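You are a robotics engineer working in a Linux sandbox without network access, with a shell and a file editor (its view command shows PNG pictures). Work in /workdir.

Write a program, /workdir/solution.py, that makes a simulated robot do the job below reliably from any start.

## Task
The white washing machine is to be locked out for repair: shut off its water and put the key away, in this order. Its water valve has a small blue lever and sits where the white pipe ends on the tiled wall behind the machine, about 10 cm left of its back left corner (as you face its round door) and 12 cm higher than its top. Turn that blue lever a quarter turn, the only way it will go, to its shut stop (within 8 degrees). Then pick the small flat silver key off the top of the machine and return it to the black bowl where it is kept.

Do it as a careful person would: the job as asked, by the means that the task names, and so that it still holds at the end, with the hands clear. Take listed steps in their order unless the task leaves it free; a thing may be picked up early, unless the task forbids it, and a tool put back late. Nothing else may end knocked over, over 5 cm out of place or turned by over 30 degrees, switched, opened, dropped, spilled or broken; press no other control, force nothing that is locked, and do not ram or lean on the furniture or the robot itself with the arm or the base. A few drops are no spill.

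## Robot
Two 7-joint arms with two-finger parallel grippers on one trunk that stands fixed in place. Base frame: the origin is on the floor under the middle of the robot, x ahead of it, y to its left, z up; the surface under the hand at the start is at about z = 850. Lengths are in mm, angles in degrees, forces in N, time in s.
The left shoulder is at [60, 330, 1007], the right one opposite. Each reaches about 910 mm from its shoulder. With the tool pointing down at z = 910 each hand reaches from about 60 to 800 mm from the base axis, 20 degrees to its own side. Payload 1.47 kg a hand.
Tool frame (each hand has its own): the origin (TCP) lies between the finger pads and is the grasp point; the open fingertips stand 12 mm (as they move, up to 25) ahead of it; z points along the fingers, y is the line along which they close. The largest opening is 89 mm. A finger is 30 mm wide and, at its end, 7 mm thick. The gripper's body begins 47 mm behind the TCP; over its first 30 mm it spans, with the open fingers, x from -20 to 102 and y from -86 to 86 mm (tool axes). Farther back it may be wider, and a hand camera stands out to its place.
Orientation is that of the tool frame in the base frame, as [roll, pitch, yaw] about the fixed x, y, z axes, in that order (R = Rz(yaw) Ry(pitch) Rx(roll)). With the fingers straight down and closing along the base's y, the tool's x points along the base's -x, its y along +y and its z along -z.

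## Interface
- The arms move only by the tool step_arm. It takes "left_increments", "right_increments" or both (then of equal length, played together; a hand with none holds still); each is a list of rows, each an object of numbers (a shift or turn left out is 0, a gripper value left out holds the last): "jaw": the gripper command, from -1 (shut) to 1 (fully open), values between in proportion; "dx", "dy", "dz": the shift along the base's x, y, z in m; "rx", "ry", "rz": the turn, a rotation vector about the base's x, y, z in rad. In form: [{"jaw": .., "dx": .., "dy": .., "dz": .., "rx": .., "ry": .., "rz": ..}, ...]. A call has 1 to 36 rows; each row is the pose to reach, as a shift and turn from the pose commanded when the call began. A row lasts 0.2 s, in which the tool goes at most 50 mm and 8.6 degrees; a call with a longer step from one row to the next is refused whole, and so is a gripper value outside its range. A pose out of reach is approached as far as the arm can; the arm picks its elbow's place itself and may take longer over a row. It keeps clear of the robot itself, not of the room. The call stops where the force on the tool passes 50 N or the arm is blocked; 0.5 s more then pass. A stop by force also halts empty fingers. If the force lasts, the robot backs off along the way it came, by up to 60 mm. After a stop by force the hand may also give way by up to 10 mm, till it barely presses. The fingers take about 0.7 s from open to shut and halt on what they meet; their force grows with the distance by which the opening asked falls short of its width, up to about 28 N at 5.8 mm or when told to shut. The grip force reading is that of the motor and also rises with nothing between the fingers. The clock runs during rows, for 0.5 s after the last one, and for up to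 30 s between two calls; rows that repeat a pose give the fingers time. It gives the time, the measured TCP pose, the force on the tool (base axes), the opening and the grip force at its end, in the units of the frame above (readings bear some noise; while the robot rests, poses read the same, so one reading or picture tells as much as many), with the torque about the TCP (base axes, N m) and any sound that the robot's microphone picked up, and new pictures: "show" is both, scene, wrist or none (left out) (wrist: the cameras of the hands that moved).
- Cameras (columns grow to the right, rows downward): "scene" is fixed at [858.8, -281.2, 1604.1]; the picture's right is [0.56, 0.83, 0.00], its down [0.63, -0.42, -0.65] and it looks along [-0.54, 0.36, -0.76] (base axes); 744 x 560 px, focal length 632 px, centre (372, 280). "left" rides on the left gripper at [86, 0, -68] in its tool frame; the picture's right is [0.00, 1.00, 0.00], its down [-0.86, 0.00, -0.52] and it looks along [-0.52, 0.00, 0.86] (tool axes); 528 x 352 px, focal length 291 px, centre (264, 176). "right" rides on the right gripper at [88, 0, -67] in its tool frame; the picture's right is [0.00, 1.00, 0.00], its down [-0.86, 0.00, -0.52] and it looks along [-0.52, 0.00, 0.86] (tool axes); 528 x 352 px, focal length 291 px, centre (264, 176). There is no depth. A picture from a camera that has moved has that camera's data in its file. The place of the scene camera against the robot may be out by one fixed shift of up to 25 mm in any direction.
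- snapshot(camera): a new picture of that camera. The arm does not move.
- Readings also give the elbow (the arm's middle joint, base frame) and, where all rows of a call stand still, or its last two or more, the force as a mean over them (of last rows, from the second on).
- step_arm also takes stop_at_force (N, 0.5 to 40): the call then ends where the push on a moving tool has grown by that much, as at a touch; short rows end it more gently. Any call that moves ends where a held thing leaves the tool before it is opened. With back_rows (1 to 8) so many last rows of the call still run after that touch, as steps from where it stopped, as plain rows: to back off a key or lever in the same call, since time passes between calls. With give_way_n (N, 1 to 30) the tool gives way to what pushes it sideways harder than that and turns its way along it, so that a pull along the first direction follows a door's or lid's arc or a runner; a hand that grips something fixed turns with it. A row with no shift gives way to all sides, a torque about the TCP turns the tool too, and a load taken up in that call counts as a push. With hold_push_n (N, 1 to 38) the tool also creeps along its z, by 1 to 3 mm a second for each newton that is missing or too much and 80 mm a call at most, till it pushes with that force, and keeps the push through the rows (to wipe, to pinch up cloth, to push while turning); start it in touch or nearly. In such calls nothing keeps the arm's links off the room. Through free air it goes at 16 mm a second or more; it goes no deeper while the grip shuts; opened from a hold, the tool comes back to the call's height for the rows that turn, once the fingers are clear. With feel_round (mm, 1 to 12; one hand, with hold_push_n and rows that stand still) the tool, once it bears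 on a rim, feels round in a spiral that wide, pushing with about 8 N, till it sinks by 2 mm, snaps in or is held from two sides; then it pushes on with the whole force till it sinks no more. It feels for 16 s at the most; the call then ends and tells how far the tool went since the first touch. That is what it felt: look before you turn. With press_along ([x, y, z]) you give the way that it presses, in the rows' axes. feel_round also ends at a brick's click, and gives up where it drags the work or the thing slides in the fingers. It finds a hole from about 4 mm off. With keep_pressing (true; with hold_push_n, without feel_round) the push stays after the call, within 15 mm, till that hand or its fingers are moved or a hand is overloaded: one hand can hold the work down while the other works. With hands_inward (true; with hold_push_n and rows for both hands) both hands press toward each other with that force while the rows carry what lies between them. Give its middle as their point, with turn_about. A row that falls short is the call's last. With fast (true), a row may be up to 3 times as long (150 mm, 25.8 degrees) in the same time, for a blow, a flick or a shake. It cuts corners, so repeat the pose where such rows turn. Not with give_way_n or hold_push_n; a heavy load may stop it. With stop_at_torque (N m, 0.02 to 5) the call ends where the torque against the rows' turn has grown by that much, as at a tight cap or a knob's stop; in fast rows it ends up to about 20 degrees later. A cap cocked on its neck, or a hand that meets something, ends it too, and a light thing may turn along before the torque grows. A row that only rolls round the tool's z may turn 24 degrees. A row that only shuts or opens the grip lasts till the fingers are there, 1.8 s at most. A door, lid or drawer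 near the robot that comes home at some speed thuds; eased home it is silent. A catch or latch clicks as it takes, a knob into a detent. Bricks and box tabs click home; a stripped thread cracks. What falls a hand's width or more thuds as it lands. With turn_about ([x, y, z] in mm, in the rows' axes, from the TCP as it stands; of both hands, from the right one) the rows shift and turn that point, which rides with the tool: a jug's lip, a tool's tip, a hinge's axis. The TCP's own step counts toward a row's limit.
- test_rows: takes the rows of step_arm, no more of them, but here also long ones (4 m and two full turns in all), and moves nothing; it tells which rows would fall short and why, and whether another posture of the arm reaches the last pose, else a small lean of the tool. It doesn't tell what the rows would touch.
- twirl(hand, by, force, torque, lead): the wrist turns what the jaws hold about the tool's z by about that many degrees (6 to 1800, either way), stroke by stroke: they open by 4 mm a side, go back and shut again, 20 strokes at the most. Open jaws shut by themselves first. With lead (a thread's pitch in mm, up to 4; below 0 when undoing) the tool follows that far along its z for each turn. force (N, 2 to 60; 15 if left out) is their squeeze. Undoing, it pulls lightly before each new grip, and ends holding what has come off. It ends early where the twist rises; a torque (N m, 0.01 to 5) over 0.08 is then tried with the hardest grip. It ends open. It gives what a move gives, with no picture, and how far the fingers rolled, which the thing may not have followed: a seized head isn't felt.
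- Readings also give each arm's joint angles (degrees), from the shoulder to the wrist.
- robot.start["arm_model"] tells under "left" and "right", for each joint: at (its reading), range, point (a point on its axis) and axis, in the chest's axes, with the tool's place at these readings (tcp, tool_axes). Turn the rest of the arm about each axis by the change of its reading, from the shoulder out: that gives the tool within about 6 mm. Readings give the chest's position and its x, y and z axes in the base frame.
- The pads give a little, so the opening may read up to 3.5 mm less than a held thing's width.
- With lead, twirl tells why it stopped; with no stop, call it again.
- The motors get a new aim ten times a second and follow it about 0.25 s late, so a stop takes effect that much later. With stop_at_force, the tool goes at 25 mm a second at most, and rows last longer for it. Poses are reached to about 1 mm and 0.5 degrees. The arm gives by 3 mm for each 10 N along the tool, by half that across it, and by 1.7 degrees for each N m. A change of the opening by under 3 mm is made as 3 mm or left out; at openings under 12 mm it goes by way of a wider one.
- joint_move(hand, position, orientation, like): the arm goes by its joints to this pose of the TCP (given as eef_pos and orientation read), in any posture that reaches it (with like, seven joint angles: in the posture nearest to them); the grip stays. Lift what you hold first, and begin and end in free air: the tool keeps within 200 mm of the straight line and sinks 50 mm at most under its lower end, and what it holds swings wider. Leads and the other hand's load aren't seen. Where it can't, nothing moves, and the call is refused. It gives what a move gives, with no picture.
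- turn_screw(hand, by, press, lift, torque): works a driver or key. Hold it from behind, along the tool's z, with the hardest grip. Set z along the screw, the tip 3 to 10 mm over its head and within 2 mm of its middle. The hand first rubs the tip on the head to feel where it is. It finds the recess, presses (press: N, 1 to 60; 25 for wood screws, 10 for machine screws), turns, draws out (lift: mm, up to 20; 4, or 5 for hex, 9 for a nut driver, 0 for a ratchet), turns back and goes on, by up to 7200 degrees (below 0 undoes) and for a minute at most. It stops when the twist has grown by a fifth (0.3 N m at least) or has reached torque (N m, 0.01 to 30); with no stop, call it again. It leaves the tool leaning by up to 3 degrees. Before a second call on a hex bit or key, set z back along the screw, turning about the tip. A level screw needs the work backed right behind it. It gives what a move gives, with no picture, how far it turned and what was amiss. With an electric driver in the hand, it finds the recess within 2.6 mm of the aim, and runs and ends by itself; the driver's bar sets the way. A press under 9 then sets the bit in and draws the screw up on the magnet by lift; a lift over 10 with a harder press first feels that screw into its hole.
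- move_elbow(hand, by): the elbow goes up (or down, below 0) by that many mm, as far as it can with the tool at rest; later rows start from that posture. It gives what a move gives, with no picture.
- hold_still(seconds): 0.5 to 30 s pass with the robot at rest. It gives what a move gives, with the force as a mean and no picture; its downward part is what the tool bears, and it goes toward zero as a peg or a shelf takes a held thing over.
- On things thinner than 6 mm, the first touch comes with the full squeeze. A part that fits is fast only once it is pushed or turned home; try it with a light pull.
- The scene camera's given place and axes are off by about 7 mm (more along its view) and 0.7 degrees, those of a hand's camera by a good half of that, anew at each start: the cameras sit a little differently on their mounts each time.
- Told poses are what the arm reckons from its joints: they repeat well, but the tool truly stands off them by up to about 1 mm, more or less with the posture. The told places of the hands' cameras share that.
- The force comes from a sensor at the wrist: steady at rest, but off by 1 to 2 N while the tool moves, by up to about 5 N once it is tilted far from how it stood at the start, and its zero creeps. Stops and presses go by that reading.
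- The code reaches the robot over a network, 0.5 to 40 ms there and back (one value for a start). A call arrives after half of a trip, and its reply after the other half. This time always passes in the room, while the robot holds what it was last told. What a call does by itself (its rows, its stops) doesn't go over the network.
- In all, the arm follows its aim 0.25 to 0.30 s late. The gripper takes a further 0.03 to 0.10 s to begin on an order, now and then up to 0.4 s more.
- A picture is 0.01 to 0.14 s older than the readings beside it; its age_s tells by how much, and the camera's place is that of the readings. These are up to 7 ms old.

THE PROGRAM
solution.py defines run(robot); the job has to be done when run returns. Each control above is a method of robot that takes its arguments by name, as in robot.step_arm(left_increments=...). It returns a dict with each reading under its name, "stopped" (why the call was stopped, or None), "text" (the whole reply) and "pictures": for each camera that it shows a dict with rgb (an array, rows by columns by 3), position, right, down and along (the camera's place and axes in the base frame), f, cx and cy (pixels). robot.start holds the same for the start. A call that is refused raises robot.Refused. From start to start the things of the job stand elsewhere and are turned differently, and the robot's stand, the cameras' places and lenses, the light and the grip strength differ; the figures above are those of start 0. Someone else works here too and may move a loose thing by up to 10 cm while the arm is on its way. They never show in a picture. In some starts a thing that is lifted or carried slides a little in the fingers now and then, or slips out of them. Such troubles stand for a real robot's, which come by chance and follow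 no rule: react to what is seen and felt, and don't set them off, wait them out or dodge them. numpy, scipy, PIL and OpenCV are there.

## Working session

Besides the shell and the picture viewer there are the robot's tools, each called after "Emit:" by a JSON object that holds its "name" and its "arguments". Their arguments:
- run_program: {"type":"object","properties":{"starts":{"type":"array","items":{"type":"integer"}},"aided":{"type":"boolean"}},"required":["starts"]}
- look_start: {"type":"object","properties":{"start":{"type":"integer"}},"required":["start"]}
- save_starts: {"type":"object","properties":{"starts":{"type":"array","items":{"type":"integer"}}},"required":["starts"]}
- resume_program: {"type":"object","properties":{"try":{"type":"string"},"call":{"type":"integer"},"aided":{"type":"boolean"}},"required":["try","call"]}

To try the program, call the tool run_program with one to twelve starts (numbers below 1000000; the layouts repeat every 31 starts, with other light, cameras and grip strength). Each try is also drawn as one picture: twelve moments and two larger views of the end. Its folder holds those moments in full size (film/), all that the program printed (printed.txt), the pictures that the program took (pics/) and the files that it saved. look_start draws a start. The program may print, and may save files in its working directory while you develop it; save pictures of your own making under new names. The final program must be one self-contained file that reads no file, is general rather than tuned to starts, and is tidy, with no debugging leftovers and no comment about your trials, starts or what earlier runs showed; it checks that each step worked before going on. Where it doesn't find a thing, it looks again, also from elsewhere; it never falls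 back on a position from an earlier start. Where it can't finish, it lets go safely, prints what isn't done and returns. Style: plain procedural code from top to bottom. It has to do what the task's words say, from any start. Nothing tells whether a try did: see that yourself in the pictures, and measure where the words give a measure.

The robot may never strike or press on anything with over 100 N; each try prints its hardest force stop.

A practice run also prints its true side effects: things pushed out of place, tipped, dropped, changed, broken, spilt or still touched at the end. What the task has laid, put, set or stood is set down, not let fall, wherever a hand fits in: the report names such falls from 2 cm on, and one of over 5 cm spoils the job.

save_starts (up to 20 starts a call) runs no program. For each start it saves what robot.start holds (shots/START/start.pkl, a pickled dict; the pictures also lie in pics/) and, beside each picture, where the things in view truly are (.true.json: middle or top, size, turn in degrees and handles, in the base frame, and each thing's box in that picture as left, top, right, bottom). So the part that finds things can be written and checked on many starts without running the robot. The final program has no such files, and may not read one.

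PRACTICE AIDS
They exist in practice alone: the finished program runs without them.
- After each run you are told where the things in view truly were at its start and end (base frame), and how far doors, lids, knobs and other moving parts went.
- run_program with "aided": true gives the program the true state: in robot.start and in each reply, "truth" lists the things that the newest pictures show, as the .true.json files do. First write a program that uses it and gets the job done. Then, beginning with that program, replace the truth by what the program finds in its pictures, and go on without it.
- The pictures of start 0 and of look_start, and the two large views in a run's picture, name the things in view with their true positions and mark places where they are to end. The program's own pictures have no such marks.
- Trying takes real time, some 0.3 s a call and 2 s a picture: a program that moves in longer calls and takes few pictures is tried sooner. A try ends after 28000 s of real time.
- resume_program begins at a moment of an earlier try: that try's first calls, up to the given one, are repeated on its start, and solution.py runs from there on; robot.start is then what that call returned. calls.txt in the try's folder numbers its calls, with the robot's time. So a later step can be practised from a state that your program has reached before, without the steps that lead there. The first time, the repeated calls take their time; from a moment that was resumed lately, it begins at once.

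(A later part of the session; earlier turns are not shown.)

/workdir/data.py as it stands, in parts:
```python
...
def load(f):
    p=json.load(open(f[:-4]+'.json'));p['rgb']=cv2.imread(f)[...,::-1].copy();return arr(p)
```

Emit:
{"name": "run_program", "arguments": {"starts": [1565,1597,1634,1666,1698,1731,1763,1795,1827,1859]}}

```text
start 1565: the program ran to its end; ended at 89 s after 59 calls; force stops 0; side effects: none; picture: runs/040_start1565/film.png
truly, at the start (base frame, mm): washer water lever middle [542.0, 229.0, 970.0], turned to 90.0 degrees (shut 0.0, open 90.0); door key middle [454.0, -138.0, 851.0], turned 116.0 degrees; black bowl middle [612.0, -25.0, 878.0], turned -45.0 degrees
truly, at the end (base frame, mm): washer water lever middle [498.0, 229.0, 970.0], turned to -0.0 degrees (shut 0.0, open 90.0); door key middle [615.0, -27.0, 858.0], turned 116.0 degrees; black bowl middle [612.0, -25.0, 878.0], turned -45.0 degrees; washing machine soap drawer middle [363.0, -216.0, 770.0], slid to 0.0 (shut 0.0, open 200.0); washing machine program dial middle [426.0, -408.0, 776.0], turned to 0.0 degrees (shut 0.0, open 315.0); round wooden board middle [625.0, -350.0, 858.0], turned -15.0 degrees
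truly, parts that move: washer water lever turns from 0 (shut) to 90 (open) degrees: 90 at the start, -0 to 90 on the way, -0 at the end; washing machine program dial turns from 0 (shut) to 315 (open) degrees: 0 at the start, 0 to 0 on the way, 0 at the end; washing machine soap drawer slides from 0 (shut) to 200 (open) mm: 0 at the start, 0 to 0 on the way, 0 at the end
The water is shut off: the lever has turned by 89 degrees.
The key lies in the bowl.

start 1597: the program ran to its end; ended at 107 s after 77 calls; force stops 0; side effects: none; picture: runs/040_start1597/film.png
truly, at the start (base frame, mm): washer water lever middle [506.0, 194.0, 970.0], turned to 90.0 degrees (shut 0.0, open 90.0); door key middle [443.0, -118.0, 851.0], turned -157.0 degrees; black bowl middle [501.0, -12.0, 878.0], turned 44.0 degrees; round wooden board middle [589.0, -385.0, 858.0], turned -15.0 degrees
truly, at the end (base frame, mm): washer water lever middle [462.0, 194.0, 970.0], turned to 0.0 degrees (shut 0.0, open 90.0); door key middle [508.0, -11.0, 858.0], turned -155.0 degrees; black bowl middle [501.0, -12.0, 878.0], turned 44.0 degrees; round wooden board middle [589.0, -385.0, 858.0], turned -15.0 degrees
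truly, parts that move: washer water lever turns from 0 (shut) to 90 (open) degrees: 90 at the start, -0 to 90 on the way, 0 at the end; washing machine program dial turns from 0 (shut) to 315 (open) degrees: 0 at the start, 0 to 0 on the way, 0 at the end
The water is shut off: the lever has turned by 90 degrees.
The key lies in the bowl.

start 1634: the program ran to its end; ended at 106 s after 79 calls; force stops 0; side effects: none; picture: runs/040_start1634/film.png
truly, at the start (base frame, mm): washer water lever middle [506.0, 194.0, 970.0], turned to 90.0 degrees (shut 0.0, open 90.0); door key middle [287.0, -168.0, 851.0], turned 1.0 degrees; black bowl middle [429.0, -78.0, 878.0], turned 147.0 degrees
truly, at the end (base frame, mm): washer water lever middle [462.0, 194.0, 970.0], turned to -0.0 degrees (shut 0.0, open 90.0); door key middle [424.0, -78.0, 858.0], turned 2.0 degrees; black bowl middle [429.0, -78.0, 878.0], turned 147.0 degrees; round wooden board middle [589.0, -385.0, 858.0], turned -15.0 degrees
truly, parts that move: washer water lever turns from 0 (shut) to 90 (open) degrees: 90 at the start, -0 to 90 on the way, -0 at the end
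The water is shut off: the lever has turned by 90 degrees.
The key lies in the bowl.

start 1666: the program ran to its end; ended at 79 s after 55 calls; force stops 0; side effects: none; picture: runs/040_start1666/film.png
truly, at the start (base frame, mm): washer water lever middle [542.0, 229.0, 970.0], turned to 90.0 degrees (shut 0.0, open 90.0); door key middle [428.0, -175.0, 851.0], turned -144.0 degrees; black bowl middle [508.0, -23.0, 878.0], turned 46.0 degrees; washing machine soap drawer middle [363.0, -216.0, 770.0], slid to 0.0 (shut 0.0, open 200.0)
truly, at the end (base frame, mm): washer water lever middle [498.0, 229.0, 970.0], turned to -0.0 degrees (shut 0.0, open 90.0); door key middle [515.0, -22.0, 858.0], turned -142.0 degrees; black bowl middle [508.0, -23.0, 878.0], turned 46.0 degrees; washing machine soap drawer middle [363.0, -216.0, 770.0], slid to 0.0 (shut 0.0, open 200.0); washing machine program dial middle [426.0, -408.0, 776.0], turned to 0.0 degrees (shut 0.0, open 315.0); round wooden board middle [625.0, -350.0, 858.0], turned -15.0 degrees
truly, parts that move: washer water lever turns from 0 (shut) to 90 (open) degrees: 90 at the start, -0 to 90 on the way, -0 at the end; washing machine soap drawer slides from 0 (shut) to 200 (open) mm: 0 at the start, 0 to 0 on the way, 0 at the end; washing machine program dial turns from 0 (shut) to 315 (open) degrees: 0 at the start, 0 to 0 on the way, 0 at the end
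The water is shut off: the lever has turned by 89 degrees.
The key lies in the bowl.

start 1698: the program ran to its end; ended at 123 s after 85 calls; force stops 0; side effects: none; picture: runs/040_start1698/film.png
truly, at the start (base frame, mm): washer water lever middle [542.0, 229.0, 970.0], turned to 90.0 degrees (shut 0.0, open 90.0); door key middle [337.0, -132.0, 851.0], turned -90.0 degrees; black bowl middle [511.0, 4.0, 878.0], turned 36.0 degrees; washing machine soap drawer middle [363.0, -216.0, 770.0], slid to 0.0 (shut 0.0, open 200.0)
truly, at the end (base frame, mm): washer water lever middle [498.0, 229.0, 970.0], turned to 0.0 degrees (shut 0.0, open 90.0); door key middle [513.0, 8.0, 858.0], turned -90.0 degrees; black bowl middle [511.0, 4.0, 878.0], turned 36.0 degrees; washing machine soap drawer middle [363.0, -216.0, 770.0], slid to 0.0 (shut 0.0, open 200.0); washing machine program dial middle [426.0, -408.0, 776.0], turned to 0.0 degrees (shut 0.0, open 315.0); round wooden board middle [625.0, -350.0, 858.0], turned -15.0 degrees
truly, parts that move: washer water lever turns from 0 (shut) to 90 (open) degrees: 90 at the start, -0 to 90 on the way, 0 at the end; washing machine soap drawer slides from 0 (shut) to 200 (open) mm: 0 at the start, 0 to 0 on the way, 0 at the end; washing machine program dial turns from 0 (shut) to 315 (open) degrees: 0 at the start, 0 to 0 on the way, 0 at the end
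The water is shut off: the lever has turned by 90 degrees.
The key lies in the bowl.

start 1731: the program ran to its end; ended at 82 s after 57 calls; force stops 0; side effects: none; picture: runs/040_start1731/film.png
truly, at the start (base frame, mm): washer water lever middle [542.0, 229.0, 970.0], turned to 90.0 degrees (shut 0.0, open 90.0); door key middle [332.0, -242.0, 851.0], turned -16.0 degrees; black bowl middle [542.0, 5.0, 878.0], turned 45.0 degrees; washing machine soap drawer middle [363.0, -216.0, 770.0], slid to 0.0 (shut 0.0, open 200.0)
truly, at the end (base frame, mm): washer water lever middle [498.0, 229.0, 970.0], turned to -0.0 degrees (shut 0.0, open 90.0); door key middle [539.0, 6.0, 858.0], turned -16.0 degrees; black bowl middle [542.0, 5.0, 878.0], turned 45.0 degrees; washing machine soap drawer middle [363.0, -216.0, 770.0], slid to 0.0 (shut 0.0, open 200.0); round wooden board middle [625.0, -350.0, 858.0], turned -15.0 degrees
truly, parts that move: washer water lever turns from 0 (shut) to 90 (open) degrees: 90 at the start, -0 to 90 on the way, -0 at the end; washing machine soap drawer slides from 0 (shut) to 200 (open) mm: 0 at the start, 0 to 0 on the way, 0 at the end; washing machine program dial turns from 0 (shut) to 315 (open) degrees: 0 at the start, 0 to 0 on the way, 0 at the end
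The water is shut off: the lever has turned by 89 degrees.
The key lies in the bowl.

start 1763: the program ran to its end; ended at 102 s after 73 calls; force stops 0; side effects: none; picture: runs/040_start1763/film.png
truly, at the start (base frame, mm): washer water lever middle [542.0, 229.0, 970.0], turned to 90.0 degrees (shut 0.0, open 90.0); door key middle [467.0, -57.0, 851.0], turned -45.0 degrees; black bowl middle [612.0, -25.0, 878.0], turned -45.0 degrees
truly, at the end (base frame, mm): washer water lever middle [498.0, 229.0, 970.0], turned to 0.0 degrees (shut 0.0, open 90.0); door key middle [608.0, -23.0, 858.0], turned -45.0 degrees; black bowl middle [612.0, -24.0, 878.0], turned -45.0 degrees; washing machine soap drawer middle [363.0, -216.0, 770.0], slid to 0.0 (shut 0.0, open 200.0); round wooden board middle [625.0, -350.0, 858.0], turned -15.0 degrees
truly, parts that move: washer water lever turns from 0 (shut) to 90 (open) degrees: 90 at the start, -0 to 90 on the way, 0 at the end; washing machine soap drawer slides from 0 (shut) to 200 (open) mm: 0 at the start, 0 to 0 on the way, 0 at the end; washing machine program dial turns from 0 (shut) to 315 (open) degrees: 0 at the start, 0 to 0 on the way, 0 at the end
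The water is shut off: the lever has turned by 89 degrees.
The key lies in the bowl.

start 1795: the program ran to its end; ended at 89 s after 64 calls; force stops 0; side effects: none; picture: runs/040_start1795/film.png
truly, at the start (base frame, mm): washer water lever middle [542.0, 229.0, 970.0], turned to 90.0 degrees (shut 0.0, open 90.0); door key middle [467.0, -78.0, 851.0], turned -52.0 degrees; black bowl middle [612.0, -25.0, 878.0], turned -45.0 degrees; washing machine soap drawer middle [363.0, -216.0, 770.0], slid to 0.0 (shut 0.0, open 200.0)
truly, at the end (base frame, mm): washer water lever middle [498.0, 229.0, 970.0], turned to -0.0 degrees (shut 0.0, open 90.0); door key middle [608.0, -20.0, 858.0], turned -53.0 degrees; black bowl middle [612.0, -25.0, 878.0], turned -45.0 degrees; washing machine soap drawer middle [363.0, -216.0, 770.0], slid to 0.0 (shut 0.0, open 200.0); round wooden board middle [625.0, -350.0, 858.0], turned -15.0 degrees
truly, parts that move: washer water lever turns from 0 (shut) to 90 (open) degrees: 90 at the start, -0 to 90 on the way, -0 at the end; washing machine soap drawer slides from 0 (shut) to 200 (open) mm: 0 at the start, 0 to 0 on the way, 0 at the end; washing machine program dial turns from 0 (shut) to 315 (open) degrees: 0 at the start, 0 to 0 on the way, 0 at the end
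The water is shut off: the lever has turned by 89 degrees.
The key lies in the bowl.

start 1827: the program ran to its end; ended at 92 s after 65 calls; force stops 0; side effects: none; picture: runs/040_start1827/film.png
truly, at the start (base frame, mm): washer water lever middle [542.0, 229.0, 970.0], turned to 90.0 degrees (shut 0.0, open 90.0); door key middle [401.0, -197.0, 851.0], turned 141.0 degrees; black bowl middle [476.0, -29.0, 878.0], turned 56.0 degrees; washing machine soap drawer middle [363.0, -216.0, 770.0], slid to 0.0 (shut 0.0, open 200.0); round wooden board middle [625.0, -350.0, 858.0], turned -15.0 degrees
truly, at the end (base frame, mm): washer water lever middle [498.0, 229.0, 970.0], turned to 0.0 degrees (shut 0.0, open 90.0); door key middle [482.0, -32.0, 858.0], turned 142.0 degrees; black bowl middle [476.0, -29.0, 878.0], turned 56.0 degrees; washing machine soap drawer middle [363.0, -216.0, 770.0], slid to 0.0 (shut 0.0, open 200.0)
truly, parts that move: washer water lever turns from 0 (shut) to 90 (open) degrees: 90 at the start, -0 to 90 on the way, 0 at the end; washing machine soap drawer slides from 0 (shut) to 200 (open) mm: 0 at the start, 0 to 0 on the way, 0 at the end; washing machine program dial turns from 0 (shut) to 315 (open) degrees: 0 at the start, 0 to 0 on the way, 0 at the end
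The water is shut off: the lever has turned by 89 degrees.
The key lies in the bowl.

start 1859: the program ran to its end; ended at 86 s after 54 calls; force stops 0; side effects: none; picture: runs/040_start1859/film.png
truly, at the start (base frame, mm): washer water lever middle [542.0, 229.0, 970.0], turned to 90.0 degrees (shut 0.0, open 90.0); door key middle [422.0, -66.0, 851.0], turned -56.0 degrees; black bowl middle [535.0, 31.0, 878.0], turned 44.0 degrees; round wooden board middle [625.0, -350.0, 858.0], turned -15.0 degrees
truly, at the end (base frame, mm): washer water lever middle [498.0, 229.0, 970.0], turned to -0.0 degrees (shut 0.0, open 90.0); door key middle [534.0, 35.0, 858.0], turned -56.0 degrees; black bowl middle [535.0, 31.0, 878.0], turned 44.0 degrees; washing machine soap drawer middle [363.0, -216.0, 770.0], slid to 0.0 (shut 0.0, open 200.0); washing machine program dial middle [426.0, -408.0, 776.0], turned to 0.0 degrees (shut 0.0, open 315.0); round wooden board middle [625.0, -350.0, 858.0], turned -15.0 degrees
truly, parts that move: washer water lever turns from 0 (shut) to 90 (open) degrees: 90 at the start, -0 to 90 on the way, -0 at the end; washing machine soap drawer slides from 0 (shut) to 200 (open) mm: 0 at the start, 0 to 0 on the way, 0 at the end; washing machine program dial turns from 0 (shut) to 315 (open) degrees: 0 at the start, 0 to 0 on the way, 0 at the end
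The water is shut off: the lever has turned by 89 degrees.
The key lies in the bowl.
```

View /workdir/runs/039_start1371/film.png

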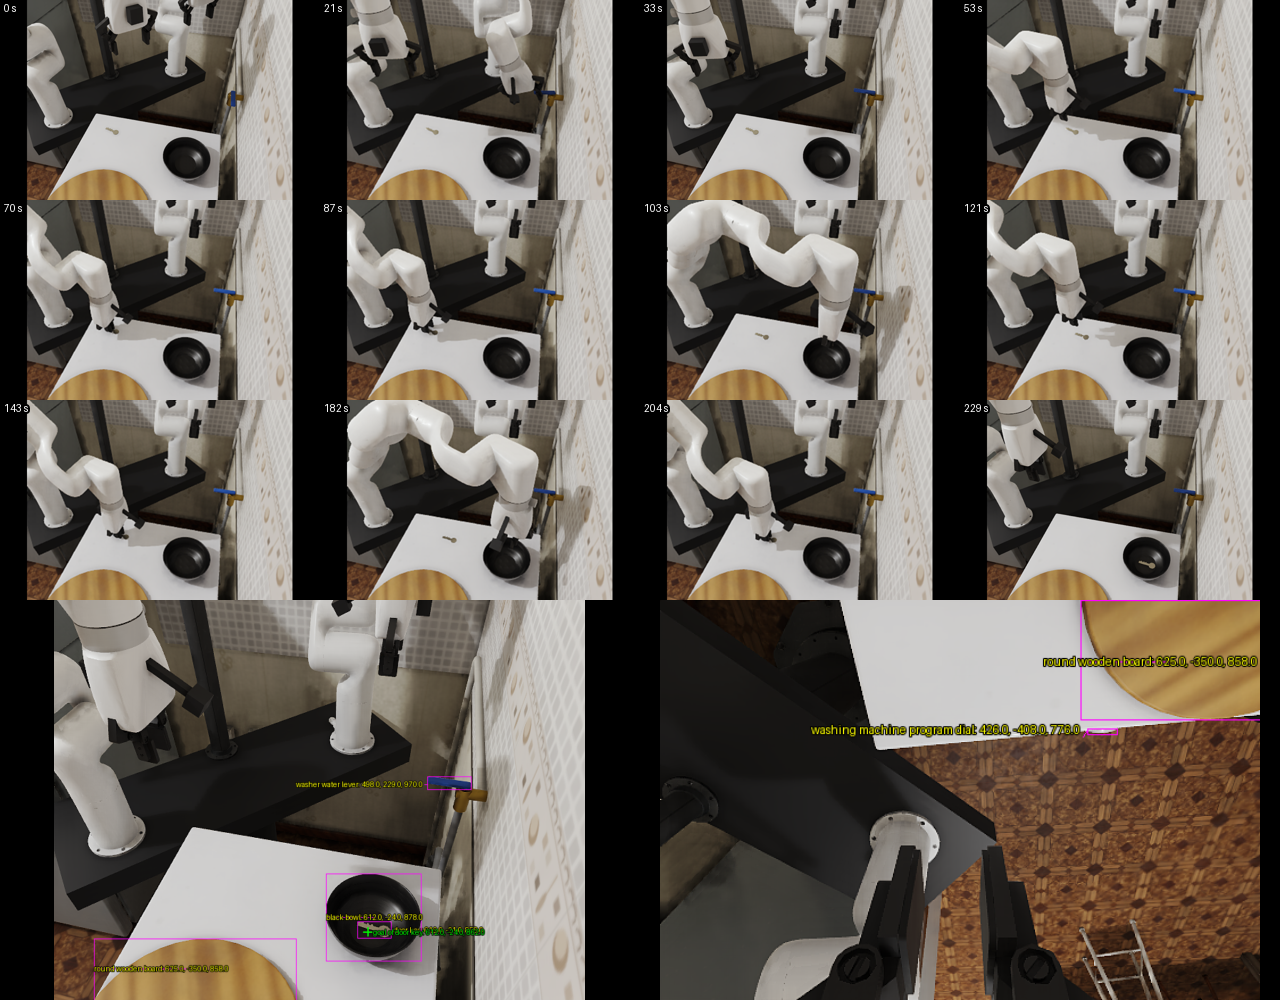

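```bash
cd /workdir && cmp solution.py final.py && echo same; python - <<'E'
import glob,json
for f in sorted(glob.glob('runs/039_start1371/pics/*_right.json')):
    p=json.load(open(f)); print(f.split('/')[-1],[round(x) for x in p['position']])
E
grep -n "snapshot" runs/039_start1371/calls.txt | cut -d: -f2 | tr '\n' ';'
```

```text
same
000_right.json [299, -73, 1279]
025_right.json [540, 23, 1075]
028_right.json [558, 41, 1073]
030_right.json [688, 14, 1076]
034_right.json [641, -109, 1074]
037_right.json [377, -253, 1017]
041_right.json [412, -131, 1019]
069_right.json [410, -130, 1018]
088_right.json [684, 27, 1075]
090_right.json [683, 28, 1074]
092_right.json [570, 55, 1075]
096_right.json [654, -96, 1074]
099_right.json [434, -223, 1018]
103_right.json [450, -106, 1018]
149_right.json [681, 31, 1074]
151_right.json [681, 28, 1074]
153_right.json [570, 53, 1074]
156_right.json [655, -99, 1073]
159_right.json [462, -206, 1018]
162_right.json [478, -86, 1019]
184_right.json [674, 27, 995]
191_right.json [679, 32, 1074]
193_right.json [679, 32, 1074]
4 4.2 s snapshot;6 6.3 s snapshot;8 8.3 s snapshot;10 10.2 s snapshot;17 30.0 s snapshot;19 33.4 s snapshot;21 36.8 s snapshot;23 38.7 s snapshot;25 42.1 s snapshot;28 46.5 s snapshot;29 46.6 s snapshot;31 49.1 s snapshot;34 53.7 s snapshot;57 83.2 s snapshot;72 103.2 s snapshot;74 104.0 s snapshot;76 107.0 s snapshot;79 113.5 s snapshot;80 113.5 s snapshot;82 116.6 s snapshot;85 121.4 s snapshot;125 172.6 s snapshot;127 173.4 s snapshot;129 176.2 s snapshot;131 182.1 s snapshot;132 182.2 s snapshot;134 184.3 s snapshot;137 188.6 s snapshot;156 215.8 s snapshot;163 224.8 s snapshot;165 225.5 s snapshot;
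```

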